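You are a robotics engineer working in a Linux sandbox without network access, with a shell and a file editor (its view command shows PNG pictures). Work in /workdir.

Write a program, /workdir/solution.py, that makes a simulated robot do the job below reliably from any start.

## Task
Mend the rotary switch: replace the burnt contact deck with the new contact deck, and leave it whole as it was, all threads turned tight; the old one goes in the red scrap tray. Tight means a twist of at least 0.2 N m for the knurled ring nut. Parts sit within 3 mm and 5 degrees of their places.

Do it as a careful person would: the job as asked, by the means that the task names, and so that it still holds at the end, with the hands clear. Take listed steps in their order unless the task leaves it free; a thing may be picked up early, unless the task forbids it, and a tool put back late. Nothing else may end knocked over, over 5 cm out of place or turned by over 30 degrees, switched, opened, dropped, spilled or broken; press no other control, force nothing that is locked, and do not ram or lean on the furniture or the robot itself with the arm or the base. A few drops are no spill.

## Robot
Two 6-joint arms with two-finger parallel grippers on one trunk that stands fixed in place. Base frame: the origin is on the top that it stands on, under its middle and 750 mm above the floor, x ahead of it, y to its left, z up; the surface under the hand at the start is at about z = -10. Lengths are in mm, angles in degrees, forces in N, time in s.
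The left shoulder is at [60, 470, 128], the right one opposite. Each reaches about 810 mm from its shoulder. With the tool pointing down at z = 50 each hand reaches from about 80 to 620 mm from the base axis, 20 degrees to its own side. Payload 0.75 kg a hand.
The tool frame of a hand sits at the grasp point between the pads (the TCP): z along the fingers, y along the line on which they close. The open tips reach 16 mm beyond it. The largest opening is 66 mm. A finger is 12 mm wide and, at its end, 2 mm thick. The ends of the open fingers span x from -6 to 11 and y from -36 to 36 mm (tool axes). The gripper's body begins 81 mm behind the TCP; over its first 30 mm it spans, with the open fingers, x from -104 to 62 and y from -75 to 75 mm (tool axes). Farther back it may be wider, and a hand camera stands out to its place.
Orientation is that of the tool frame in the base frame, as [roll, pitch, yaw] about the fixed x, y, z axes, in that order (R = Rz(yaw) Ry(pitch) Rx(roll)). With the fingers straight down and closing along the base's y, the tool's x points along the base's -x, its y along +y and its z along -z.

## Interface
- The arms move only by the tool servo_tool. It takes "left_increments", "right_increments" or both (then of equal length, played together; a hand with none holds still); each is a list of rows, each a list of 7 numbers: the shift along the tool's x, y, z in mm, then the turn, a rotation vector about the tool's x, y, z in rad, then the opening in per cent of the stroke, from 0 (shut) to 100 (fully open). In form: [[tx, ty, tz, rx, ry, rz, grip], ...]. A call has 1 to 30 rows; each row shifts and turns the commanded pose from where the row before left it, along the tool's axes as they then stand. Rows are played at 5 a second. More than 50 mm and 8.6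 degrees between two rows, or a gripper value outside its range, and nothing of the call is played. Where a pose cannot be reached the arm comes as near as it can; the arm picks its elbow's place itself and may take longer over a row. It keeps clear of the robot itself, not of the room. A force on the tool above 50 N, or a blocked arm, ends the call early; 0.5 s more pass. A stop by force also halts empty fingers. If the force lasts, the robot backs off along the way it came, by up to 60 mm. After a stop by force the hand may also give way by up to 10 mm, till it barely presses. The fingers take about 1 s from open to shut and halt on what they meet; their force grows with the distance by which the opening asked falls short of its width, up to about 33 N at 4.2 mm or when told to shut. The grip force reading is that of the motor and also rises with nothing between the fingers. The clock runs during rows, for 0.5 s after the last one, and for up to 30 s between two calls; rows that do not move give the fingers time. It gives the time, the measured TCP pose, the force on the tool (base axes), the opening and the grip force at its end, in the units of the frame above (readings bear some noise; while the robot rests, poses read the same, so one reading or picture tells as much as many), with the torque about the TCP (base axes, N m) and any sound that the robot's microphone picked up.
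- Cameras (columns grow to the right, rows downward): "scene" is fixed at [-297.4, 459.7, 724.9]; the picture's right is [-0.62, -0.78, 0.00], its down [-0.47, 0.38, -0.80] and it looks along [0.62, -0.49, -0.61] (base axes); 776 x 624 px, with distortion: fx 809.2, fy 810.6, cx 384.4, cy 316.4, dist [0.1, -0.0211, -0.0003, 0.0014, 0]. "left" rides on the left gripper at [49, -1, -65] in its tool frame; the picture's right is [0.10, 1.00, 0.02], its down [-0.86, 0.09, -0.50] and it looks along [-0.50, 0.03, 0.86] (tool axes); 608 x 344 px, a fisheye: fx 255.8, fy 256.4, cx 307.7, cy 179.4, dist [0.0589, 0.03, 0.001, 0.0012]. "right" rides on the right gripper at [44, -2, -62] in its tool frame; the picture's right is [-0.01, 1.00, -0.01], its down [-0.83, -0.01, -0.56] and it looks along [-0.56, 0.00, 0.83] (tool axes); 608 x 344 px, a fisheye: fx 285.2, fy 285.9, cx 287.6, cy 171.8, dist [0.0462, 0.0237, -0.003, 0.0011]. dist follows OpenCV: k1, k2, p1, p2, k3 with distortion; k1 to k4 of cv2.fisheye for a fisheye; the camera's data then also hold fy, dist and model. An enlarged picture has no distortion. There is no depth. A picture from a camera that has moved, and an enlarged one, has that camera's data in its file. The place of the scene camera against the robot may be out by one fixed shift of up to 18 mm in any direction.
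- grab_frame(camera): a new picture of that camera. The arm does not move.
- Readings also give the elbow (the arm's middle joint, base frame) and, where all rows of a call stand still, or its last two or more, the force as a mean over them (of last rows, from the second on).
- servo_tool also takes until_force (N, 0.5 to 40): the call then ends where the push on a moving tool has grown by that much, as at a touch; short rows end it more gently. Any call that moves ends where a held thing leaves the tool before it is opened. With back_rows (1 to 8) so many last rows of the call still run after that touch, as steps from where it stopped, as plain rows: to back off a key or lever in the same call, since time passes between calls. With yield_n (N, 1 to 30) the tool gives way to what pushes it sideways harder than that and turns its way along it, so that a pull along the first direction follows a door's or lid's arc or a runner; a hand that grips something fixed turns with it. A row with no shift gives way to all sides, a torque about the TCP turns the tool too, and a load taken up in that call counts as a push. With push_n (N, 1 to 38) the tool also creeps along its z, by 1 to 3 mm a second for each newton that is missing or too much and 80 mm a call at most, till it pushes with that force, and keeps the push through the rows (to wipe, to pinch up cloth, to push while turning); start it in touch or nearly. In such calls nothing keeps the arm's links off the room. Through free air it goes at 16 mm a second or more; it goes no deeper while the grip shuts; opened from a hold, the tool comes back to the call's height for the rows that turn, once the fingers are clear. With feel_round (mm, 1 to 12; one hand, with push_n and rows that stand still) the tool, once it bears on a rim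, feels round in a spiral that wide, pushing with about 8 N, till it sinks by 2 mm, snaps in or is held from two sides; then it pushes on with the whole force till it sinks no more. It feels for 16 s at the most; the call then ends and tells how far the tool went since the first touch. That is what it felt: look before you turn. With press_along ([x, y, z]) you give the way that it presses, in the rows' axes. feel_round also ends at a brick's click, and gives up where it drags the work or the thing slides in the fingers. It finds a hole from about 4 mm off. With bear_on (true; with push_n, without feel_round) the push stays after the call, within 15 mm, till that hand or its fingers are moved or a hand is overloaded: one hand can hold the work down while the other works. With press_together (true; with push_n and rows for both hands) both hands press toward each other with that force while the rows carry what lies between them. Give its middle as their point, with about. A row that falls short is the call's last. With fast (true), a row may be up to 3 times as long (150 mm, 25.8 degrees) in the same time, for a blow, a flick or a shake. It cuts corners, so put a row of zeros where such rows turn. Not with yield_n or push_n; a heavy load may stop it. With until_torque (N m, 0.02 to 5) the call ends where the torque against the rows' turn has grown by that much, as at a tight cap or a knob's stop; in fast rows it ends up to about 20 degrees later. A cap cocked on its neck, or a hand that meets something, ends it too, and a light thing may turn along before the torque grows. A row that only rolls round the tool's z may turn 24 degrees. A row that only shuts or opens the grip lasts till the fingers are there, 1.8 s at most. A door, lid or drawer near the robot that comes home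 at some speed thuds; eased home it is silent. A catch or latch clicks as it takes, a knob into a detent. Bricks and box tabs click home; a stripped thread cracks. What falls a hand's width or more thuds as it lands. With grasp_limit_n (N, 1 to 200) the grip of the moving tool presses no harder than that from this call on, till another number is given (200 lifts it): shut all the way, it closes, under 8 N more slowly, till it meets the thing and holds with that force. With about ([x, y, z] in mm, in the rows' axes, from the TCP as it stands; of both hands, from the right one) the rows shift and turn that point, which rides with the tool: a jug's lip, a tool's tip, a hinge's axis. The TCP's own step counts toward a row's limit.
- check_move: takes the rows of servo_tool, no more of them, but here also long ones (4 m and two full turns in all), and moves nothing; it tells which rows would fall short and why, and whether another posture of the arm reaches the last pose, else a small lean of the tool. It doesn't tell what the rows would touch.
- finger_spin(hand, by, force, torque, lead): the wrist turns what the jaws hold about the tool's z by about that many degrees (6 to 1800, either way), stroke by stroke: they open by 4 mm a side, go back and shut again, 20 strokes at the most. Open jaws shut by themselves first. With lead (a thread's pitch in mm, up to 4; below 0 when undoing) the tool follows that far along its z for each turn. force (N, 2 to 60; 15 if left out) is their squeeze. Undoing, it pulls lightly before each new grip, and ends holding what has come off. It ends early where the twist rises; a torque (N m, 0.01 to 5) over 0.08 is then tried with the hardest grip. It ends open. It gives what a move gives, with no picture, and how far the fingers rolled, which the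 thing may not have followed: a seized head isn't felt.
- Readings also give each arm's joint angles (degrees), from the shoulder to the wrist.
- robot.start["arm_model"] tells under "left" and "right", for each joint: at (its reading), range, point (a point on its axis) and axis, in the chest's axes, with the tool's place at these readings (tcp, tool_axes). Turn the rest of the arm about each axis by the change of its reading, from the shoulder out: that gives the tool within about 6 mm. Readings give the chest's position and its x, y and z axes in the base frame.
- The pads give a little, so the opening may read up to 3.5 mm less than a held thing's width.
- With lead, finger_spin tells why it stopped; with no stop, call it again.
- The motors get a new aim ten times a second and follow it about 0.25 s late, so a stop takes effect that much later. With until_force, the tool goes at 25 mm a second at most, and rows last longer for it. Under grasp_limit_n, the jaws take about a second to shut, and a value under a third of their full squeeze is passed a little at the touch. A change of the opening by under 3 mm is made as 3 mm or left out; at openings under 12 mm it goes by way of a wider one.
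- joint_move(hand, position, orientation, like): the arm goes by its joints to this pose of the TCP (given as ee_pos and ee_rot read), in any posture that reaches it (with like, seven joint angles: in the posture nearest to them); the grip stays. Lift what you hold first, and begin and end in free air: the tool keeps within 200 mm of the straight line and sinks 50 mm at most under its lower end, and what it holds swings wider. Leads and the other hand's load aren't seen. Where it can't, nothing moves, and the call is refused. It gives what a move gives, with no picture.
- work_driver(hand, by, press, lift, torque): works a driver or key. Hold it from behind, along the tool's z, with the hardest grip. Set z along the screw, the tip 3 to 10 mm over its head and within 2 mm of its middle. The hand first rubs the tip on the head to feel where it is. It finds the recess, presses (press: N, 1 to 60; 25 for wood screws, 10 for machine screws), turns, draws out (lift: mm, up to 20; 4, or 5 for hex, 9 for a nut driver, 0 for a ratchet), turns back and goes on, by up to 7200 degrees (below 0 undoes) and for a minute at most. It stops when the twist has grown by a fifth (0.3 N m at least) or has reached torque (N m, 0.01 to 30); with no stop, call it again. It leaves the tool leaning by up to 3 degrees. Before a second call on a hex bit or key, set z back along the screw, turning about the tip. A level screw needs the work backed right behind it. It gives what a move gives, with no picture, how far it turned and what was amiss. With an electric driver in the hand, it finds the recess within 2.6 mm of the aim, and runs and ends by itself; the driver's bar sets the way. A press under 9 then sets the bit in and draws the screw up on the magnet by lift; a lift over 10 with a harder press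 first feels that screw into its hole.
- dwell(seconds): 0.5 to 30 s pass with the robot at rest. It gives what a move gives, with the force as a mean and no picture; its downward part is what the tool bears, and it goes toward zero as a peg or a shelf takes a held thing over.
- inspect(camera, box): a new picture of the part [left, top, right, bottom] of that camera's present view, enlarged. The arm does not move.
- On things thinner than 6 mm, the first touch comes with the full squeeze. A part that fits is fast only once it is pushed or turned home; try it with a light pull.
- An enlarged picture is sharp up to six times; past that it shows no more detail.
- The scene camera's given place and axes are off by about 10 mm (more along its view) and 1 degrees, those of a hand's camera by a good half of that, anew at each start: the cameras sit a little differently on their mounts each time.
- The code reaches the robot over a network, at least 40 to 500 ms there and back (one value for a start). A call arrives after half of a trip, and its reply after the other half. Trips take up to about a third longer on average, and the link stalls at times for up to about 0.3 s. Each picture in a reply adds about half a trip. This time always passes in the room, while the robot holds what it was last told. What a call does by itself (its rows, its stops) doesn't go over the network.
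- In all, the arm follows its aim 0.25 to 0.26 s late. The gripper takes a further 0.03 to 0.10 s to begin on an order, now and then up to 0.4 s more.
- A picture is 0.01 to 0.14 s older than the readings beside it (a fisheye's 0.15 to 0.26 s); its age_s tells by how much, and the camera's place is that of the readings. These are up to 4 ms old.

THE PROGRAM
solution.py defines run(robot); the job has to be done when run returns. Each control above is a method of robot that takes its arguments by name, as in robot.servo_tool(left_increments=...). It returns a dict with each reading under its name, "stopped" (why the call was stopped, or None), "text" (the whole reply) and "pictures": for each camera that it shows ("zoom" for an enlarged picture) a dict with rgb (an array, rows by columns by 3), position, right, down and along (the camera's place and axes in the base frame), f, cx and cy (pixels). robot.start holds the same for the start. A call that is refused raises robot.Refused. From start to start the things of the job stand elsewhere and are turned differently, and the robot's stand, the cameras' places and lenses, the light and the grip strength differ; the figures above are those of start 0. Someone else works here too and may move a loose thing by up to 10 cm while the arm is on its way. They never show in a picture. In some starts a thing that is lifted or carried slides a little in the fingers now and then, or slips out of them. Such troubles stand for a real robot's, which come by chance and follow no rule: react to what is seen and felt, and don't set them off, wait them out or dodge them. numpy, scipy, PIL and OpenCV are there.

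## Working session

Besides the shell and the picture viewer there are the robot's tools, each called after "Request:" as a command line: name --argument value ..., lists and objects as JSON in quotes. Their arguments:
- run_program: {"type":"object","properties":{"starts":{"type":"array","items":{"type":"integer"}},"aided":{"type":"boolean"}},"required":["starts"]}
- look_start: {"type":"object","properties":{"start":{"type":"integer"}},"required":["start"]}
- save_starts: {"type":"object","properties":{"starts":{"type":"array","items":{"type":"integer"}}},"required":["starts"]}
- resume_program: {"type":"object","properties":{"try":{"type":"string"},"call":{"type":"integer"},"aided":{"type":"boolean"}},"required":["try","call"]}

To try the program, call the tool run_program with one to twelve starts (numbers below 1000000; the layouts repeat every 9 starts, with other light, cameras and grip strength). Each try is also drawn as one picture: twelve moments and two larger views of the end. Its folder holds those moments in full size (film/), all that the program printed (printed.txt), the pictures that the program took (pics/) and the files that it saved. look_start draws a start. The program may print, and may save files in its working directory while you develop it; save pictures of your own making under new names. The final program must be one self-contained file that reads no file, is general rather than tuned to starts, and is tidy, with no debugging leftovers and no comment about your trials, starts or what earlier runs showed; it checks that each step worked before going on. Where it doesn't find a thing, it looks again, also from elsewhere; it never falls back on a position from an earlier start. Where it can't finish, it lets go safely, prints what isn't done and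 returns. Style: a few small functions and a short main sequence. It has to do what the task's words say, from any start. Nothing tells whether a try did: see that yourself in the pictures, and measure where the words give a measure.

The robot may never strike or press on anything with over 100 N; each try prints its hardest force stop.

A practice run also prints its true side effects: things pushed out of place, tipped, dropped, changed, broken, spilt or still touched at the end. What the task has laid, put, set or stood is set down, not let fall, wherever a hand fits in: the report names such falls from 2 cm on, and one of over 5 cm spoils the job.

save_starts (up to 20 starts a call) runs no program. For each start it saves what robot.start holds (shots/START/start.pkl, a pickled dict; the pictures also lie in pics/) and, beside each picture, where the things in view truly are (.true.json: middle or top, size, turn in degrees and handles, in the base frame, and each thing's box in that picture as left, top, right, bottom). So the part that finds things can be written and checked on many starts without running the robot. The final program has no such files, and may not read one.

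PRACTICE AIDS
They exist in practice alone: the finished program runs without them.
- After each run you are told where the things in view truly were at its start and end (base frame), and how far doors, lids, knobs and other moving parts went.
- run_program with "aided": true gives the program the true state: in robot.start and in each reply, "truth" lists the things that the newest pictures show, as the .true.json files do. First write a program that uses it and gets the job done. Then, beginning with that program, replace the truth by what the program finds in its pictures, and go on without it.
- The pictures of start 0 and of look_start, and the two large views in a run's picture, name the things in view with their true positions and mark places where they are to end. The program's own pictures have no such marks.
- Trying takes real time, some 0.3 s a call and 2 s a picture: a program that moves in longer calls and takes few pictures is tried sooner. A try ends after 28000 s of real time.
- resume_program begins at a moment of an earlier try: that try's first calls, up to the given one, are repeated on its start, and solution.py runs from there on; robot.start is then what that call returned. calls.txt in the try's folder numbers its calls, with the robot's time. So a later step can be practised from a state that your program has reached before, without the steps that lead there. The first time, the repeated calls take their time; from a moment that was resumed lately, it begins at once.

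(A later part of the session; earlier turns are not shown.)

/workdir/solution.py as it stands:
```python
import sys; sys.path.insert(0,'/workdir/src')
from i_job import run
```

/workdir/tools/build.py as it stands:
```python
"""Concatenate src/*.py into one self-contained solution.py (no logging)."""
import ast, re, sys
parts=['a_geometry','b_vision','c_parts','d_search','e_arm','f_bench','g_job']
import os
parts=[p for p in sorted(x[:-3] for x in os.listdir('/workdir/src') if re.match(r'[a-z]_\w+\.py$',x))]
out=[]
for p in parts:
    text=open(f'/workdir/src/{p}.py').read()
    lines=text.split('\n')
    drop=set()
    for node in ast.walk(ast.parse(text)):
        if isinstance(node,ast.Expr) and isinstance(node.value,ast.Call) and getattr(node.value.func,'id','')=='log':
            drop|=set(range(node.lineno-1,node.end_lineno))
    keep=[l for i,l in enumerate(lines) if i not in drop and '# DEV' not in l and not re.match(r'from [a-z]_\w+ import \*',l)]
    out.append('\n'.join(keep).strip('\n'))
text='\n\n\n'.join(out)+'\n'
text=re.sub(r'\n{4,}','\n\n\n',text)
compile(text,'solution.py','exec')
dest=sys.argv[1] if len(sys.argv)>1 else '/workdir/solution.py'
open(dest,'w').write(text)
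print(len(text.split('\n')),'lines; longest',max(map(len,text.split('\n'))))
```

```bash
cd /workdir; ls; wc -l src/*; grep -a "  floor" runs/059*/log.txt | head -40; python tools/heights.py 59 | head -60
```

```text
data
old
pics
runs
shots
solution.py
src
start0
tools
      0 src/__pycache__
     69 src/a_geometry.py
    238 src/b_vision.py
    111 src/c_parts.py
     59 src/d_search.py
     63 src/devtools.py
    267 src/e_arm.py
    155 src/f_bench.py
    242 src/g_finding.py
    203 src/h_handling.py
    264 src/i_job.py
   1671 total
runs/059_start147/log.txt:  floor 1.95 [ 4.3 -7.7 11.3]
runs/059_start147/log.txt:  floor 1.75 [ 4.7 -8.1 14.8]
runs/059_start154/log.txt:  floor 0.38 [ 2.9 -4.8 13.4]
runs/059_start154/log.txt:  floor 0.52 [ 4.  -6.2 16. ]
runs/059_start155/log.txt:  floor 0.09 [ 2.8  6.  11.5]
runs/059_start155/log.txt:  floor 0.28 [-0.1  1.9 13.3]
runs/059_start156/log.txt:  floor 1.79 [ 3.5 -7.3 14.9]
runs/059_start156/log.txt:  floor 1.86 [  7.6 -12.8  14.9]
runs/059_start157/log.txt:  floor -0.15 [ 4.4 -6.1 14. ]
runs/059_start157/log.txt:  floor -0.12 [ 0.8 -1.4 13.7]
runs/059_start158/log.txt:  floor 0.55 [ 0.3 -1.  11.6]
runs/059_start158/log.txt:  floor 0.64 [ 4.8 -9.7 19. ]
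runs/059_start159/log.txt:  floor -0.88 [  9.  -12.2  16.3]
runs/059_start159/log.txt:  floor -0.2 [  7.9 -14.3  15.1]
runs/059_start160/log.txt:  floor 0.53 [  9.9 -16.4  11.1]
runs/059_start160/log.txt:  floor 0.59 [ 2.5 -5.9 10.3]
runs/059_start161/log.txt:  floor 0.84 [ 2.1 -1.7 10.2]
runs/059_start161/log.txt:  floor 1.18 [ 5.  -6.6 15.8]
runs/059_start162/log.txt:  floor 0.81 [ 3.7 -5.9 17.9]
runs/059_start162/log.txt:  floor 1.53 [ 1.9 -4.  13.1]
0 1 1.027 [0.] {'deck': 1.1, 'plate': -0.1, 'nut': -0.3, 'tab': 2.2}
1 1 0.989 [0.] {'deck': 1.3, 'plate': 0.1, 'nut': -1.5, 'tab': -0.7}
2 1 1.008 [0.] {'deck': 0.3, 'plate': -0.8, 'nut': -3.2, 'tab': 2.6}
3 2 1.006 [-0.1  0.1] {'deck': 2.0, 'plate': 0.5, 'nut': -1.0, 'tab': 2.0}
4 1 1.058 [0.] {'deck': 0.6, 'plate': -0.2, 'nut': -2.4, 'tab': 2.2}
5 1 1.032 [0.] {'deck': 0.6, 'plate': -0.4, 'nut': -1.8, 'tab': 0.8}
6 1 0.981 [0.] {'deck': 0.1, 'plate': -0.6, 'nut': -1.8, 'tab': 0.1}
7 1 1.008 [0.] {'deck': 0.3, 'plate': -1.0, 'nut': -1.1, 'tab': 1.1}
8 1 0.991 [0.] {'deck': 0.6, 'plate': 0.1, 'nut': -0.5, 'tab': 1.3}
deck [0.1 0.2 0.6 2.  2.3] slope [5.06 0.88] resid 0.63
plate [-1.  -0.9 -0.1  0.5  0.8] slope [-5.14 -0.2 ] resid 0.48
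nut [-3.2 -2.9 -1.4 -0.4 -0.3] slope [-2.28 -1.47] resid 0.85
tab [-0.7 -0.3  1.2  2.9  3.1] slope [-18.59   1.36] resid 0.99
low [-1.6 -1.3 -0.4  0.9  1.1] slope [ 2.54 -0.32] resid 0.78
{'run': '059_start159', 'lay': 6, 'false': 0, 'tab': 0.1, 'deck': 0.1, 'plate': -0.6, 'nut': -1.8, 'knob': -2.3, 'low': -1.6, 'ds': 0.0}
{'run': '059_start161', 'lay': 8, 'false': 0, 'tab': 1.3, 'deck': 0.6, 'plate': 0.1, 'nut': -0.5, 'knob': -2.9, 'low': -0.7, 'ds': 0.0}
{'run': '059_start154', 'lay': 1, 'false': 0, 'tab': -0.7, 'deck': 1.3, 'plate': 0.1, 'nut': -1.5, 'knob': -2.3, 'low': -0.2, 'ds': 0.0}
{'run': '059_start157', 'lay': 4, 'false': 0, 'tab': 2.2, 'deck': 0.6, 'plate': -0.2, 'nut': -2.4, 'knob': -4.0, 'low': -0.4, 'ds': 0.0}
{'run': '059_start155', 'lay': 2, 'false': 0, 'tab': 2.6, 'deck': 0.3, 'plate': -0.8, 'nut': -3.2, 'knob': -2.7, 'low': -0.9, 'ds': 0.0}
{'run': '059_start158', 'lay': 5, 'false': 0, 'tab': 0.8, 'deck': 0.6, 'plate': -0.4, 'nut': -1.8, 'knob': -1.9, 'low': -0.5, 'ds': 0.0}
{'run': '059_start147', 'lay': 3, 'false': 1, 'tab': 3.1, 'deck': 1.6, 'plate': 0.8, 'nut': -0.9, 'knob': -1.8, 'low': 0.7, 'ds': -0.1}
{'run': '059_start160', 'lay': 7, 'false': 0, 'tab': 1.1, 'deck': 0.3, 'plate': -1.0, 'nut': -1.1, 'knob': -4.0, 'low': -1.0, 'ds': 0.0}
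{'run': '059_start162', 'lay': 0, 'false': 0, 'tab': 2.2, 'deck': 1.1, 'plate': -0.1, 'nut': -0.3, 'knob': -3.5, 'low': 0.3, 'ds': 0.0}
{'run': '059_start156', 'lay': 3, 'false': 0, 'tab': 0.8, 'deck': 2.3, 'plate': 0.1, 'nut': -1.2, 'knob': -2.1, 'low': 1.1, 'ds': 0.1}
{'run': '059_start147', 'lay': 3, 'false': 1, 'tab': 3.1, 'deck': 1.6, 'plate': 0.8, 'nut': -0.9, 'knob': -1.8, 'low': 0.7, 'ds': -0.1}wc: src/__pycache__: Is a directory
```

```bash
cd /workdir; cat src/i_job.py
```

```text
from h_handling import *


# ---------------------------------------------------------------- work on the spindle

THREAD = 6.0  # how far above its seat the nut leaves the thread


def is_seated(bench, part, depth, slack):
    """Whether a part is seen to sit straight on the spindle, less than slack mm over this depth; the knob must have snapped."""
    if part in bench.stack:
        find_on_spindle(bench, part)
    if part not in bench.stack or bench.stack[part][2, 3] > depth + slack or norm(twist(bench.stack[part])[3:]) > 4.5:
        return False
    bench.stack[part] = shift(z=depth)
    return part is not bench.knob or "snap" in bench.worker.sound


def sink(bench, arm, aim, depth):
    """Lower the held part, wiggling it towards the aim where it meets a rim; tells whether it got down to this depth."""
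    for wiggles_left in (3, 2, 1, 0):
        arm.creep(depth + inv(arm.grip)[2, 3] - 6, 6)
        x, y, z = (inv(bench.switch) @ arm.tool @ arm.grip)[:3, 3]
        log('  down', twist(inv(bench.switch) @ arm.tool @ arm.grip), depth, arm.force)
        if z < depth + 3 or np.hypot(x, y) > 3.5:
            return np.hypot(x, y) <= 3.5
        if wiggles_left:
            arm.wiggle(bench.switch[:3, :2] @ (aim - (x, y)) * 1.8)
    return False


def lower_onto(bench, arm, depth):
    """Feel the held part down the spindle to this depth, trying round about the axis where it doesn't go."""
    part = arm.load
    travel(bench, arm, bench.switch @ shift(z=bench.knob.entry + 14) @ inv(arm.grip))
    for attempt in range(5):
        aside = spin(137.5 * attempt)[:2, 0] * 0.9 * np.sqrt(attempt)
        for height in sorted({bench.knob.entry if attempt == 0 else part.entry, part.entry})[::-1]:
            check_hold(bench, arm)
            arm.reach(bench.switch @ shift(*aside, height + 4) @ inv(arm.grip), 0.8)
        log('  try', attempt, aside, twist(inv(bench.switch) @ arm.tool @ arm.grip))
        if sink(bench, arm, aside, depth):
            return
        arm.glide(shift(z=part.entry + 9 - (arm.tool @ arm.grip)[2, 3]) @ arm.tool, free=False)
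    raise Setback(f"the {part.name} doesn't go onto the spindle")


def press_home(arm):
    """Push the held knob until it snaps onto the shaft, rocking it between the pushes."""
    for _ in range(3):
        if arm.press(44):
            return
        arm.wiggle((0, 0, 0))


def feel_plate(bench):
    """The tool's height at which its fingertips, open round the nut, touch the scale plate."""
    arm, nut = bench.worker, bench.nut
    arm.open_to(span_of(nut, pose()) + GAPE)
    for height, within in ((50, 3), (27, 1.5)):
        arm.reach(bench.switch @ hanging((0, 0, nut.seat + height), 90), within)
    if arm.creep(nut.seat + 8, 4):
        raise Setback("the fingers feel no scale plate under the ring nut")
    floor = arm.tool[2, 3]
    log('  floor', floor - nut.seat - 15.3, arm.force)
    arm.glide(shift(z=6) @ arm.tool, free=False)
    return floor


def grip_nut(bench, floor, roll, aside=0.0):
    """Take a new grip on the nut, clear of this floor, with the wrist's last joint at this angle."""
    arm, span = bench.worker, span_of(bench.nut, pose())
    arm.open_to(span + GAPE)
    arm.roll(roll - arm.roll_at(arm.command))
    arm.reach(hanging(apply(bench.switch, (0, 0, floor + 4)), yaw_of(arm.tool @ DOWN)) @ shift(x=-aside), 1.2)
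    arm.open_to(0)
    if not arm.spans(span):
        raise Setback("the fingers missed the ring nut")


def unscrew(bench):
    view_switch(bench, 90)
    floor = feel_plate(bench)
    for _ in range(8):
        grip_nut(bench, floor, -155)
        bench.worker.roll(310)
        log('  stroke', bench.worker.torque, bench.worker.width, (inv(bench.switch) @ bench.worker.tool)[:3, 3])
    bench.worker.open_to(bench.worker.width + GAPE)
    find_on_spindle(bench, bench.nut)


def nip_up(bench, floor, running):
    """Turn the nut on in small steps; tells whether its twist got well over the 0.2 N m that is asked."""
    arm = bench.worker
    for aim in (0.36, 0.32, 0.28, 0.25):
        grip_nut(bench, floor, 15, 2)
        twists = []
        while len(twists) < 10:
            arm.roll(-3)
            twists.append(arm.torque - running)
            log('     ramp', arm.torque)
            if twists[-1] > aim:
                log('  tight', arm.torque, running, aim)
                print(f"The ring nut took a twist of {twists[-1]:.2f} N m.")
                return True
        if max(twists) < 0.1:
            break
    return False


def tighten(bench):
    """Run the nut down until its twist rises over what the wrist's friction reads as; tells whether it came tight."""
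    arm, floor, running, tight = bench.worker, feel_plate(bench), [0.06], False
    for _ in range(13):
        grip_nut(bench, floor, 155)
        if arm.roll(-310, 12, until_torque=0.2):
            running.append(arm.torque)
            log('  stroke', arm.torque, arm.width, (inv(bench.switch) @ arm.tool)[:3, 3])
        elif nip_up(bench, floor, np.median(running)):
            tight = True
            break
    arm.open_to(arm.width + GAPE)
    return tight


# ---------------------------------------------------------------- the steps of the job

def take_off(bench, part):
    arm = bench.worker
    locate(bench, part)
    if part is bench.nut and part in bench.stack and not part.fallen:
        unscrew(bench)
    if part in bench.stack:
        pick(bench, part, fitting_grasp(bench, arm, part, part.place))
        set_aside(bench, arm, arm)
    clear_away(bench, part)


def clear_away(bench, part):
    """See that a part which has fallen doesn't stay on or beside the switch."""
    locate(bench, part)
    if norm((part.place - bench.switch)[:2, 3]) < 85:
        grasp = shifting_grasp(bench, part, part.place)
        pick(bench, part, grasp)
        set_aside(bench, grasp.arm, bench.worker)


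def in_tray(bench, part):
    x, y, z = np.abs(apply(inv(bench.tray.place) @ part.place, part.shape.middle))
    return x < 45 and y < 30 and z < 30


def scrap(bench, part):
    tray = bench.tray
    locate(bench, tray)
    locate(bench, part)
    if in_tray(bench, part) and not (part.fallen and shifting_grasp(bench, part, part.place).cost < 40):
        return
    arm = bench.nearer(tray.place)
    pick(bench, part, make_ready(bench, arm, part))
    over = min((hanging((0, 0, 0), yaw) for yaw in (90, 270)), key=lambda T: abs(arm.roll_at(tray.place @ T)))
    travel(bench, arm, tray.place @ over @ shift(-25, 0, -170))
    look_at(bench, arm, tray)
    put_down(bench, arm, shift(*tray.place[:2, 3], 4) @ spin(yaw_of(tray.place @ over @ arm.grip)))
    travel(bench, arm, tray.place @ over @ shift(0, 0, -150))
    look_at(bench, arm, tray)
    look_at(bench, arm, part)
    if not in_tray(bench, part):
        raise Setback(f"the {part.name} is not in the tray")


def put_on(bench, part, slack=2.6):
    arm, depth = bench.worker, part.seat + THREAD * (part is bench.nut)
    locate(bench, part)
    if is_seated(bench, part, depth, slack):
        return
    clear_away(bench, part)
    grasp = make_ready(bench, arm, part)
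    yaw, was = min(part.yaws, key=lambda yaw: abs(wrap(yaw - heading(grasp.pose)))), part.place
    view_switch(bench, yaw)
    pick(bench, part, grasp)
    if bite(part, arm.grip) < bite(part, inv(grasp.pose)) - 4:
        put_down(bench, arm, was)
        raise Setback(f"the {part.name} has slid in the fingers")
    arm.grip = arm.grip @ spin(heading(grasp.pose) - yaw)
    lower_onto(bench, arm, depth + 4 * (part is bench.knob))
    if part is bench.knob:
        press_home(arm)
        log('  pushed', twist(inv(bench.switch) @ arm.tool @ arm.grip), depth, arm.force)
    bench.stack[part] = shift(z=depth)
    let_go(arm)
    check_release(bench, arm, part)
    if not is_seated(bench, part, depth, slack):
        raise Setback(f"the {part.name} is not seated")


def screw_on(bench, nut):
    put_on(bench, nut, slack=THREAD)
    if not (tighten(bench) and is_seated(bench, nut, nut.seat, 4)):
        take_off(bench, nut)
        raise Setback("the ring nut doesn't come tight on its seat")


def recover(bench):
    """Get the hands clear and empty after a setback, and note what they have lost."""
    for arm in bench.arms:
        arm.note(arm.robot.dwell(seconds=1))
        if arm.load and (arm.load in bench.stack or not arm.spans(arm.span)):
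            log('LOST', arm.load.name, twist(arm.tool))
            arm.load.lost_at, arm.load.fallen, arm.load = arm.tool[:3, 3] * (1, 1, 0), True, None
        if not arm.load:
            arm.open_to(arm.width + GAPE)
        arm.glide(hanging((*arm.tool[:2, 3], max(150, arm.tool[2, 3])), heading(arm.tool)), 6, free=False)
    for arm in bench.arms:
        if arm.load:
            set_aside(bench, arm, arm)


def stand_down(bench):
    """Set down whatever the hands still hold, and take them out of the way."""
    recover(bench)
    for arm in bench.arms:
        retire(bench, arm)


def describe(step, *parts):
    return " the ".join([step.__name__.replace("_", " "), *(part.name for part in parts)])


def persist(bench, step, *parts):
    """Do a step; after a setback, take it up again from how things then stand."""
    for attempt in range(10):
        try:
            log('STEP', step.__name__, *[part.name for part in parts])
            import devtools; devtools.save(bench)  # DEV
            if attempt:
                recover(bench)
            return step(bench, *parts)
        except Setback as setback:
            log('SETBACK', setback)
            print(f"Setback in trying to {describe(step, *parts)}: {setback}.")
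    raise Trouble(f"every try to {describe(step, *parts)} has failed")


def run(robot):
    import devtools; robot = devtools.Log(robot)  # DEV
    bench = Bench(robot)
    devtools.STATE['bench'] = bench  # DEV
    steps = [(take_off, bench.knob), (take_off, bench.nut), (take_off, bench.plate), (scrap, bench.burnt),
             (put_on, bench.deck), (put_on, bench.plate), (screw_on, bench.nut), (put_on, bench.knob)]
    try:
        persist(bench, survey)
        while steps:
            persist(bench, *steps[0])
            del steps[0]
        print("The switch is mended.")
    except Exception as trouble:
        import traceback; log(traceback.format_exc())  # DEV
        print(f"Stopped: {trouble}. Still to do: {', '.join(describe(*step) for step in steps)}.")
    try:
        persist(bench, stand_down)
    except Exception as trouble:
        import traceback; log(traceback.format_exc())  # DEV
        print(f"The hands are not clear: {trouble}.")
```

```bash
cd /workdir; python tools/build.py /tmp/sol.py; wc /tmp/sol.py; awk 'length>130 {print FILENAME": "FNR": "length}' /tmp/sol.py; sed -n 1,480p /tmp/sol.py
```

```text
1560 lines; longest 133
 1559  9338 73544 /tmp/sol.py
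/tmp/sol.py: 1010: 131
/tmp/sol.py: 1032: 131
/tmp/sol.py: 1286: 133
"""Mend the rotary switch: strip the spindle, scrap the burnt contact deck, fit the new one and build the switch up again.

Parts are found by fitting simple solid models to the hand cameras' pictures. The steps of the job are at the end.
"""
from collections import namedtuple

import cv2
import numpy as np
from scipy.spatial.transform import Rotation

norm = np.linalg.norm


class Trouble(Exception):
    """A step could not be done."""


class Setback(Trouble):
    """A step went wrong in a way that calls for looking again and another try."""


# ---------------------------------------------------------------- poses

def pose(position=(0, 0, 0), turn=(0, 0, 0)):
    """4x4 pose from a position and a rotation matrix or a rotation vector in degrees."""
    T = np.eye(4)
    T[:3, 3] = position
    T[:3, :3] = turn if np.ndim(turn) == 2 else cv2.Rodrigues(np.radians(turn))[0]
    return T


def shift(x=0.0, y=0.0, z=0.0):
    return pose((x, y, z))


def spin(degrees):
    return pose(turn=(0, 0, degrees))


def inv(T):
    return pose(-T[:3, :3].T @ T[:3, 3], T[:3, :3].T)


def twist(T):
    """Pose as [x, y, z, rx, ry, rz] in mm and degrees."""
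    return np.r_[T[:3, 3], Rotation.from_matrix(T[:3, :3]).as_rotvec(degrees=True)]


def untwist(v):
    return pose(v[:3], v[3:])


def apply(T, points):
    return np.asarray(points, float) @ T[:3, :3].T + T[:3, 3]


def yaw_of(T):
    return np.degrees(np.arctan2(T[1, 0], T[0, 0]))


def tilt_of(T):
    return np.degrees(np.arccos(np.clip(T[2, 2], -1, 1)))


def wrap(degrees, period=360):
    return (degrees + period / 2) % period - period / 2


# ---------------------------------------------------------------- pictures and shape fitting

SHINY = METAL, BORE = (155, 155, 155), (47, 47, 47)


class Picture:
    """A picture with its camera's lens and place, the table's colour in it, and the fingers that cover part of it."""

    def __init__(self, data, place=None, backdrop=None, fingers=()):
        self.soft = cv2.GaussianBlur(np.asarray(data["rgb"], np.float32), (0, 0), 0.8)
        self.size = np.array(self.soft.shape[1::-1])
        self.focal = np.array([data["f"], data.get("fy", data["f"])], float)
        self.centre = np.array([data["cx"], data["cy"]], float)
        self.lens, self.dist = data.get("model"), data.get("dist")
        axes = Rotation.from_matrix(np.transpose([data["right"], data["down"], data["along"]])).as_matrix()
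        self.place = pose(data["position"], axes) if place is None else place
        self.backdrop, self.fingers = backdrop, fingers

    def bend(self, r):
        k = self.dist
        if self.lens == "fisheye":
            t = np.arctan(r)
            return t * (1 + k[0] * t ** 2 + k[1] * t ** 4 + k[2] * t ** 6 + k[3] * t ** 8)
        return r if k is None else r * (1 + k[0] * np.minimum(r, 1.2) ** 2 + k[1] * np.minimum(r, 1.2) ** 4)

    def project(self, points):
        points = apply(inv(self.place), points)
        flat = points[..., :2] / np.maximum(points[..., 2:], 2.0)
        r = norm(flat, axis=-1, keepdims=True) + 1e-9
        return flat * self.bend(r) / r * self.focal + self.centre

    def ray(self, pixel):
        flat = (pixel - self.centre) / self.focal
        r, radii = norm(flat) + 1e-9, np.tan(np.linspace(0, 1.45, 2000))
        way = np.r_[flat * np.interp(r, self.bend(radii), radii) / r, 1]
        return self.place[:3, :3] @ way / norm(way)

    def shows(self, pixels):
        return ((pixels > 4) & (pixels < self.size - 5)).all(axis=-1)

    def index(self, pixels):
        return tuple(np.moveaxis(np.clip(np.round(pixels), 0, self.size - 1).astype(int), -1, 0)[::-1])

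    def sample(self, pixels):
        x, y = np.moveaxis(pixels.astype(np.float32), -1, 0)
        return cv2.remap(self.soft, x.copy(), y.copy(), cv2.INTER_LINEAR, borderMode=cv2.BORDER_REPLICATE)


class Shape:
    """Convex solids (lower ring, upper ring, colour), listed from the bottom up."""

    def __init__(self, solids):
        corners, edges, self.faces, colours = [], [], [], []
        for lower, upper, colour in solids:
            n, first, top = len(upper), len(corners), len(self.faces)
            flat = np.allclose(lower, upper)
            corners += [*upper, *lower]
            self.faces.append(np.arange(first, first + n))
            if not flat:
                self.faces.append(np.arange(first + n, first + 2 * n)[::-1])
            for i in range(n):
                a, b, side = first + i, first + (i + 1) % n, top + 2 + i
                edges.append((a, b, top, top if flat else side, 0))
                if not flat:
                    self.faces.append(np.array([a, a + n, b + n, b]))
                    edges += [(a + n, b + n, top + 1, side, 0), (a, a + n, side, top + 2 + (i - 1) % n, n > 12)]
            colours += [colour] * (len(self.faces) - top)
        self.corners, self.edges = np.array(corners, float), np.array(edges)
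        spread = self.corners[[[f[0], f[len(f) // 3], f[2 * len(f) // 3]] for f in self.faces]]
        normals = np.cross(spread[:, 1] - spread[:, 0], spread[:, 2] - spread[:, 0])
        self.normals, self.anchors = normals / (norm(normals, axis=1, keepdims=True) + 1e-12), spread[:, 0]
        self.colours, self.shiny = np.array(colours, float), np.array([colour in SHINY for colour in colours])
        self.middle = (self.corners.min(axis=0) + self.corners.max(axis=0)) / 2
        self.radius = norm((self.corners - self.middle)[:, :2], axis=1).max()

    def outline(self):
        """Points every few mm along all edges."""
        points = np.concatenate([np.linspace(a, b, int(norm(b - a) / 4) + 2) for a, b in self.corners[self.edges[:, :2]]])
        return points[np.unique(points // 4, axis=0, return_index=True)[1]]

    def grounded(self, T):
        """The pose T, raised or lowered until the shape touches the table."""
        return shift(z=-apply(T, self.corners)[:, 2].min()) @ T

    def aspect(self, picture, T):
        """Which faces are turned to the camera, and which of them mirror the table."""
        towards = apply(inv(T), picture.place[:3, 3]) - self.anchors
        height = (towards * self.normals).sum(axis=1)
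        return height > 0, self.shiny & ((2 * height[:, None] * self.normals - towards) @ T[2, :3] < 0)

    def facing(self, picture, T):
        """The faces that show, from the back to the front."""
        turned, mirroring = self.aspect(picture, T)
        order = 1 if apply(inv(T), picture.place[:3, 3])[2] > self.middle[2] else -1
        return np.flatnonzero(turned & ~(mirroring & (np.abs(self.normals[:, 2]) < 0.5)))[::order]

    def shaded(self, picture, T):
        lit = self.colours * (0.68 + 0.32 * np.abs(self.normals @ T[2, :3]))[:, None]
        return np.where(self.aspect(picture, T)[1][:, None], picture.backdrop * (0.85, 0.85, 0.95), lit)


def draw(picture, scene, zoom=1.0):
    """Paint (shape, pose) pairs in order: a face number per pixel, each face's colour, each shape's first number."""
    numbers = np.zeros(np.round(picture.size[::-1] * zoom).astype(int), np.int32)
    palette, firsts = [picture.backdrop[None]], [1]
    for shape, T in [*scene, *picture.fingers]:
        pixels = (picture.project(apply(T, shape.corners)) + 0.5) * zoom - 0.5
        pixels = np.round(np.clip(pixels, -2e4, 2e4) * 16).astype(np.int32)
        for face in shape.facing(picture, T):
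            cv2.fillConvexPoly(numbers, pixels[shape.faces[face]], int(firsts[-1] + face), shift=4)
        palette.append(shape.shaded(picture, T))
        firsts.append(firsts[-1] + len(shape.faces))
    return numbers, np.concatenate(palette).astype(np.float32), firsts


def in_sight(picture, points):
    """Which of these points lie in the picture and well clear of the fingers."""
    pixels = picture.project(points)
    fingers = cv2.dilate((draw(picture, [])[0] > 0).astype(np.uint8), np.ones((25, 25)))
    return picture.shows(pixels) & (fingers[picture.index(pixels)] == 0)


def edge_points(shape, edges, along):
    return shape.corners[edges[:, 0]] * (1 - along) + shape.corners[edges[:, 1]] * along


def visible_edges(picture, shape, T, below=(), above=(), spacing=4.0):
    """Points on the edges that should show: their edge, place along it, pixel, normal and colour step (NaN: any)."""
    numbers, palette, firsts = draw(picture, [*below, (shape, T), *above])
    first, end = firsts[len(below):len(below) + 2]
    sides = np.isin(shape.edges[:, 2:4], shape.facing(picture, T)).sum(axis=1)
    edges = shape.edges[(sides == 1) | ((sides == 2) & (shape.edges[:, 4] == 0))]
    corners = picture.project(apply(T, shape.corners))
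    run = corners[edges[:, 1]] - corners[edges[:, 0]]
    marks = np.floor(np.cumsum(np.minimum(norm(run, axis=1), 600) / spacing)).astype(int)
    counts = np.diff(marks, prepend=0)
    owner = np.repeat(np.arange(len(edges)), counts)
    along = ((np.arange(len(owner)) - (marks - counts)[owner] + 0.5) / counts[owner])[:, None]
    edges, run = edges[owner], run[owner]
    pixels = picture.project(apply(T, edge_points(shape, edges, along)))
    normals = run[:, ::-1] * (1, -1) / (norm(run, axis=1, keepdims=True) + 1e-9)
    ahead, behind = numbers[picture.index(pixels + 2 * normals)], numbers[picture.index(pixels - 2 * normals)]
    step = np.where(shape.shiny[edges[:, 2:3]], np.nan, palette[ahead] - palette[behind])
    own = ((edges[:, 2:4] + first == ahead[:, None]) | (edges[:, 2:4] + first == behind[:, None])).any(axis=1)
    covered = cv2.dilate((numbers >= end).astype(np.uint8), np.ones((11, 11)))[picture.index(pixels)] > 0
    keep = own & picture.shows(pixels) & ~covered & (ahead != behind) & ~(norm(step, axis=1) < 22)
    return edges[keep], along[keep], pixels[keep], normals[keep], step[keep]


def seek_steps(picture, pixels, normals, steps, reach):
    """How far along each normal the expected colour step lies, and how clearly (0 to 1) it shows."""
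    offsets = np.arange(-reach - 2, reach + 3.0)
    line = pixels[:, None] + offsets[:, None] * normals[:, None]
    tangent = (normals[:, ::-1] * (1, -1))[:, None]
    profile = sum(picture.sample(line + k * tangent) for k in (-1.3, 0, 1.3)) / 3
    slope = profile[:, 2:] - profile[:, :-2]
    size = norm(steps, axis=1)
    match = (slope * steps[:, None]).sum(axis=2) / size[:, None]
    match *= np.abs(match) / (norm(slope, axis=2) + 1e-6)
    match, size = np.where(np.isnan(match), norm(slope, axis=2), match), np.nan_to_num(size, nan=120)
    left, mid, right = match[:, :-2], match[:, 1:-1], match[:, 2:]
    clear = np.clip(mid / (0.2 * size[:, None] + 6), 0, 1.5) * ((mid >= left) & (mid > right) & (mid > 5))
    best = np.argmax(clear * np.exp(-0.7 * (offsets[2:-2] / reach) ** 2), axis=1)
    left, mid, right, clear = (a[np.arange(len(best)), best] for a in (left, mid, right, clear))
    fine = np.clip(0.5 * (left - right) / np.minimum(left - 2 * mid + right, -1e-6), -0.5, 0.5)
    return offsets[2:-2][best] + fine, np.minimum(clear, 1)


def fit(picture, shape, T, doubt, below=(), above=(), reaches=(12, 7, 4, 3)):
    """Refine a shape's pose T (doubt in mm and degrees); gives the share of its edges found, and the pose."""
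    start, total, share = T, np.zeros(6), 0.0
    stiffness = np.diag(1 / np.square(doubt))
    for reach in reaches:
        edges, along, pixels, normals, steps = visible_edges(picture, shape, T, below, above)
        if len(edges) < 20:
            return 0.0, T
        offset, clear = seek_steps(picture, pixels, normals, steps, reach)
        points = edge_points(shape, edges, along)

        def misfit(v):
            return ((picture.project(apply(start @ untwist(v), points)) - pixels) * normals).sum(axis=1) - offset

        slopes = (np.array([misfit(total + 0.01 * axis) for axis in np.eye(6)]) - misfit(total)).T / 0.01
        for width in np.geomspace(reach, max(reach / 5, 0.6), 6):
            error = misfit(total)
            weighted = slopes.T * (0.3 * clear / (1 + (error / width) ** 2) ** 2 / max(width, 1) ** 2)
            total -= np.linalg.solve(weighted @ slopes + stiffness, weighted @ error + stiffness @ total)
        T = start @ untwist(total)
        share = np.mean((np.abs(misfit(total)) < 1.3) & (clear > 0.3))
    return share, T


def tones(colours):
    """Colours on a scale on which shadows count for less than hues."""
    logs = 130 * np.log(colours + 30)
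    return logs - 0.7 * logs.mean(axis=-1, keepdims=True)


def slide(picture, shape, T, reach, below=(), absent=False):
    """Slide the drawn shape, or else what it covers, over the picture by up to reach mm; gives the best match and its pose."""
    middle, eye = apply(T, shape.middle), picture.place[:3, 3]
    span = np.ptp(picture.project(apply(T, shape.corners)), axis=0).max()
    zoom = 1 / np.clip(np.round(span / 60), 1, 6)
    numbers, palette, firsts = draw(picture, [*below, (shape, T)], zoom)
    first, end = firsts[len(below):len(below) + 2]
    mask = cv2.dilate(((numbers >= first) & (numbers < end)).astype(np.uint8), np.ones((7, 7))) & (numbers < end)
    x, y, w, h = cv2.boundingRect(mask)
    if mask.sum() < 60:
        return -1.0, T
    if absent:
        numbers, palette, _ = draw(picture, below, zoom)
    pad = int(reach / norm(middle - eye) * picture.focal[0] * zoom * 1.2) + 1
    small = tones(cv2.resize(picture.soft, numbers.shape[::-1], interpolation=cv2.INTER_AREA)) - tones(palette[0])
    area = np.pad(small, ((pad, pad), (pad, pad), (0, 0)))[y:y + h + 2 * pad, x:x + w + 2 * pad]
    mask = mask[y:y + h, x:x + w].astype(np.float32)
    pattern = tones(cv2.GaussianBlur(palette[numbers[y:y + h, x:x + w]], (0, 0), 0.8))
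    pattern = (pattern - pattern[mask > 0].mean(axis=0)) * mask[..., None]

    def sums(image, kernel):
        return cv2.matchTemplate(np.ascontiguousarray(image), kernel, cv2.TM_CCORR)

    spread = sums((area ** 2).sum(axis=2), mask) - sum(sums(area[..., c], mask) ** 2 for c in range(3)) / mask.sum()
    match = sums(area, pattern) / np.sqrt((np.maximum(spread, 0) + 100 * mask.sum()) * (norm(pattern) ** 2 + 25 * mask.sum()))
    _, peak, _, where = cv2.minMaxLoc(match)
    ray = picture.ray(picture.project(middle) + (np.array(where) - pad) / zoom)
    return peak, pose(eye + ray * (middle - eye)[2] / min(ray[2], -0.1) - middle) @ T


def ranked(tries):
    """(score, pose) pairs, the highest score first."""
    return sorted(tries, key=lambda pair: -pair[0])


def best(tries):
    return ranked([*tries, (-np.inf, pose())])[0]


# ---------------------------------------------------------------- the parts, in mm for a 54 mm scale plate
# A part's origin is under its middle; y runs the way the knob points, and the guide pins stand at -y.

GREY, BLACK, BEIGE, YELLOW, LABEL = (150, 152, 160), (25, 25, 27), (200, 195, 160), (225, 190, 30), (235, 220, 100)
RED, WHITE, COPPER, SLATE = (190, 45, 45), (225, 225, 225), (215, 135, 85), (85, 80, 70)
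BROWN, SOOT, OCHRE = (112, 90, 70), (48, 46, 46), (130, 100, 20)
PINS = ((-15.87, -15.87), (15.87, -15.87))
SLAB_RESTS = ((90, 0, 0), (-90, 0, 0), (0, 90, 0), (0, -90, 0), (180, 0, 0))
KNOB_RESTS = ((-44, 0, 0), (48, 0, 0), (0, 106, 0), (0, -106, 0), (180, 0, 0))
NUT_RESTS = ((90, 0, 0), (180, 0, 0))


def rect(x0, x1, y0, y1):
    x0, x1 = sorted((x0, x1))
    return np.array([(x0, y0), (x1, y0), (x1, y1), (x0, y1)], float)


def block(x, y):
    return rect(-x, x, -y, y)


def disc(radius, middle=(0, 0), n=32):
    angles = np.arange(n) * 2 * np.pi / n
    return np.c_[np.cos(angles), np.sin(angles)] * radius * (1 + (np.pi / n) ** 2 / 3) + middle


def mirrored(*half):
    return np.r_[half, np.array(half)[::-1] * (-1, 1)]


def prism(outline, z0, z1, colour, top=None):
    level = np.ones(len(outline))
    return np.c_[outline, z0 * level], np.c_[outline if top is None else top, z1 * level], colour


def paint(outline, z, colour):
    return prism(outline, z, z, colour)


def underside(outline, colour):
    return paint(outline[::-1], 0, colour)


def holes(colour):
    """The holes for the spindle and the guide pins, seen from below."""
    return [underside(disc(6.22), colour), *(underside(disc(2.45, pin, 16), colour) for pin in PINS)]


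def terminals():
    return [prism(rect(k * 22.3, k * 25, y, y + 5), 5, 10, SLATE) for y in (-11, 6) for k in (-1, 1)]


def body_solids():
    return [prism(block(60.67, 46.69), 0, 5.91, GREY), paint(rect(-32.72, 32.72, -43.95, -26.84), 7.62, LABEL),
            prism(block(37.31, 23.36), 8.2, 9.82, BLACK), prism(block(22.3, 22.3), 9.82, 19.04, BLACK),
            prism(block(22.28, 22.28), 19.04, 48.63, BEIGE)]


def burnt_solids():
    return [*holes(BLACK), *terminals(), prism(block(22.28, 22.28), 0, 14.8, SLATE), paint(block(22.28, 22.28), 14.8, BROWN),
            paint(rect(-20.5, 20.5, -11.6, 15.2), 15, SOOT), paint(disc(6.22), 15, (10, 10, 10)),
            *(paint(disc(2.45, pin, 16), 14.8, BLACK) for pin in PINS)]


def deck_solids():
    solids = [*holes(SLATE), *terminals(), prism(block(22.28, 22.28), 0, 14.4, BEIGE),
              paint(mirrored((19.03, -11.6), (20.53, -10.1), (20.53, 13.7), (19.03, 15.2)), 15, SLATE),
              paint(disc(9.43), 15, WHITE), paint(disc(6.22), 15, SLATE)]
    for k in (-1, 1):
        solids += [paint(rect(k * 9.81, k * 20.55, y, y + 5), 15, COPPER) for y in (-9.39, 7.15)]
        solids.append(paint(rect(k * 10.18, k * 13.46, -8.57, 11.24), 15, WHITE))
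    return solids + [paint(disc(2.45, pin, 16), 14.4, SLATE) for pin in PINS]


def plate_solids():
    return [*holes(OCHRE), prism(block(27, 27), 0, 7.89, YELLOW), paint(disc(6.22), 7.89, OCHRE),
            *(paint(disc(2.41, pin, 16), 7.89, OCHRE) for pin in PINS)]


def nut_solids():
    return [underside(disc(6.1), BORE), prism(disc(8.55), 0, 2.4, METAL), prism(disc(13.45), 2.4, 10.6, METAL),
            paint(disc(6.6), 10.6, BORE)]


def knob_solids():
    return [underside(disc(3, n=16), BLACK), prism(disc(10.14), 0, 12.5, RED),
            prism(mirrored((3.6, -21.3), (6.22, -18.64), (6.22, 13.29), (1.67, 22.97)), 12.5, 25.96, RED),
            paint(rect(-1.11, 1.11, -2.97, 21.68), 26.65, WHITE)]


def tray_solids():
    return [prism(block(63, 48), 0, 23, RED)]


def post_solids():
    return [prism(disc(radius, n=8), 0, top, GREY) for radius, top in ((52, 75), (29, 120), (19, 300))]


def finger_shape(width, z0=-45.0, z1=16.0):
    """Both fingers between two depths, in the tool's frame."""
    tip = np.array([(-2.6, -0.08), (7.6, -0.08), (7.6, 1.28), (-2.6, 1.28)])
    flare = (np.array([(-17.5, 4.13), (20, 4.13), (15.5, 20.1), (-17.5, 20.1)]) - tip) / 41
    near, far = (tip + flare * (16 - z) + (0, width / 2) for z in (z0, z1))
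    return Shape([prism((near * (1, k))[::k], z0, z1, (30, 30, 32), (far * (1, k))[::k]) for k in (1, -1)])


def placed(solids, T):
    return [(apply(T, lower), apply(T, upper), colour) for lower, upper, colour in solids]


# ---------------------------------------------------------------- searching the table

FAR = 580.0  # how far ahead the hands may go
CELL = 4.0
GRID = np.stack(np.meshgrid(np.arange(-60, 620, CELL), np.arange(-520, 521, CELL), 0.0, indexing="ij"), axis=-1)[:, :, 0]


def cells(points):
    """The index into GRID of the cells under these points."""
    return tuple(np.clip(np.round((points - GRID[0, 0])[..., :2] / CELL), 0, np.array(GRID.shape[:2]) - 1).astype(int).T)


def distances(mask):
    """How far each cell of a mask lies inside it, in mm."""
    return np.minimum(cv2.distanceTransform(mask.astype(np.uint8), cv2.DIST_L2, 5), 1000) * CELL


def bare_table(picture, likely=np.abs(GRID).max(axis=-1) < 330):
    """The cells of GRID in which the picture shows the bare table. Notes the table's colour in the picture."""
    pixels = picture.project(GRID)
    colours = picture.sample(pixels)
    light = np.log(colours + 8).mean(axis=-1)
    hue = np.log(colours + 8) - light[..., None]
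    near = picture.shows(pixels) & (light > 3.8) & likely
    bare = picture.shows(pixels) & (norm(hue - np.median(hue[near], axis=0), axis=-1) < 0.11)
    bare &= np.abs(light - np.median(light[near])) < 0.5
    picture.backdrop = np.median(colours[bare], axis=0)
    return bare


def blobs(bare, radius, count=10):
    """Spots where something of about this radius covers the table."""
    inner, outer = (cv2.GaussianBlur(bare.astype(np.float32), (0, 0), k * radius / CELL) for k in (0.4, 1.0))
    strength = outer - inner
    peaks = (strength == cv2.dilate(strength, np.ones((9, 9)))) & (strength > 0.05)
    return GRID[peaks][np.argsort(-strength[peaks])[:count]]


def match_near(picture, shape, guesses, reach, below=(), tilt=1.0):
    """Slide and fit a shape from each guessed pose; gives the best score, up to 1, and its pose."""
    def refine(T):
        axes = np.abs(T[:3, :3].T)
        doubt = np.r_[axes @ (10, 10, 4), axes @ (tilt, tilt, 15)]
        share, T = best(fit(picture, shape, start, doubt, below) for start in (T, slide(picture, shape, T, 8, below)[1]))
        match, without = slide(picture, shape, T, 1, below)[0], slide(picture, shape, T, 8, below, absent=True)[0]
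        return (share + match) / 2 - 2 * max(0, without - match + 0.05), T

    slid = ranked(slide(picture, shape, T, reach, below) for T in guesses)
    fits = ranked(refine(T) for T in guesses[:1] + [T for _, T in slid[:int(6 + 2 * tilt)]])
    return best(fits + [refine(T @ spin(yaw)) for _, T in fits[:int(1 + tilt / 3)] for yaw in (0, 90, 180, 270)])


def hunt(picture, shape):
    """Search the whole picture for a shape that stands on the table."""
    spots = blobs(bare_table(picture), shape.radius)
    return match_near(picture, shape, [pose(spot) @ spin(yaw) for spot in spots for yaw in range(0, 360, 20)], shape.radius)


# ---------------------------------------------------------------- one arm

DOWN = pose(turn=(0, 180, 0))
TIP = shift(2, 0, 16)  # between the ends of the fingers
GAPE = 14.0  # by how much the fingers open round a part
MOVING_JOINTS = [0, 1, 3, 4, 5, 6]
DRAG = np.array([0.15, 1.0, 0.5, 0.12, 0.25, 0.2])  # degrees by which friction holds a joint back
```

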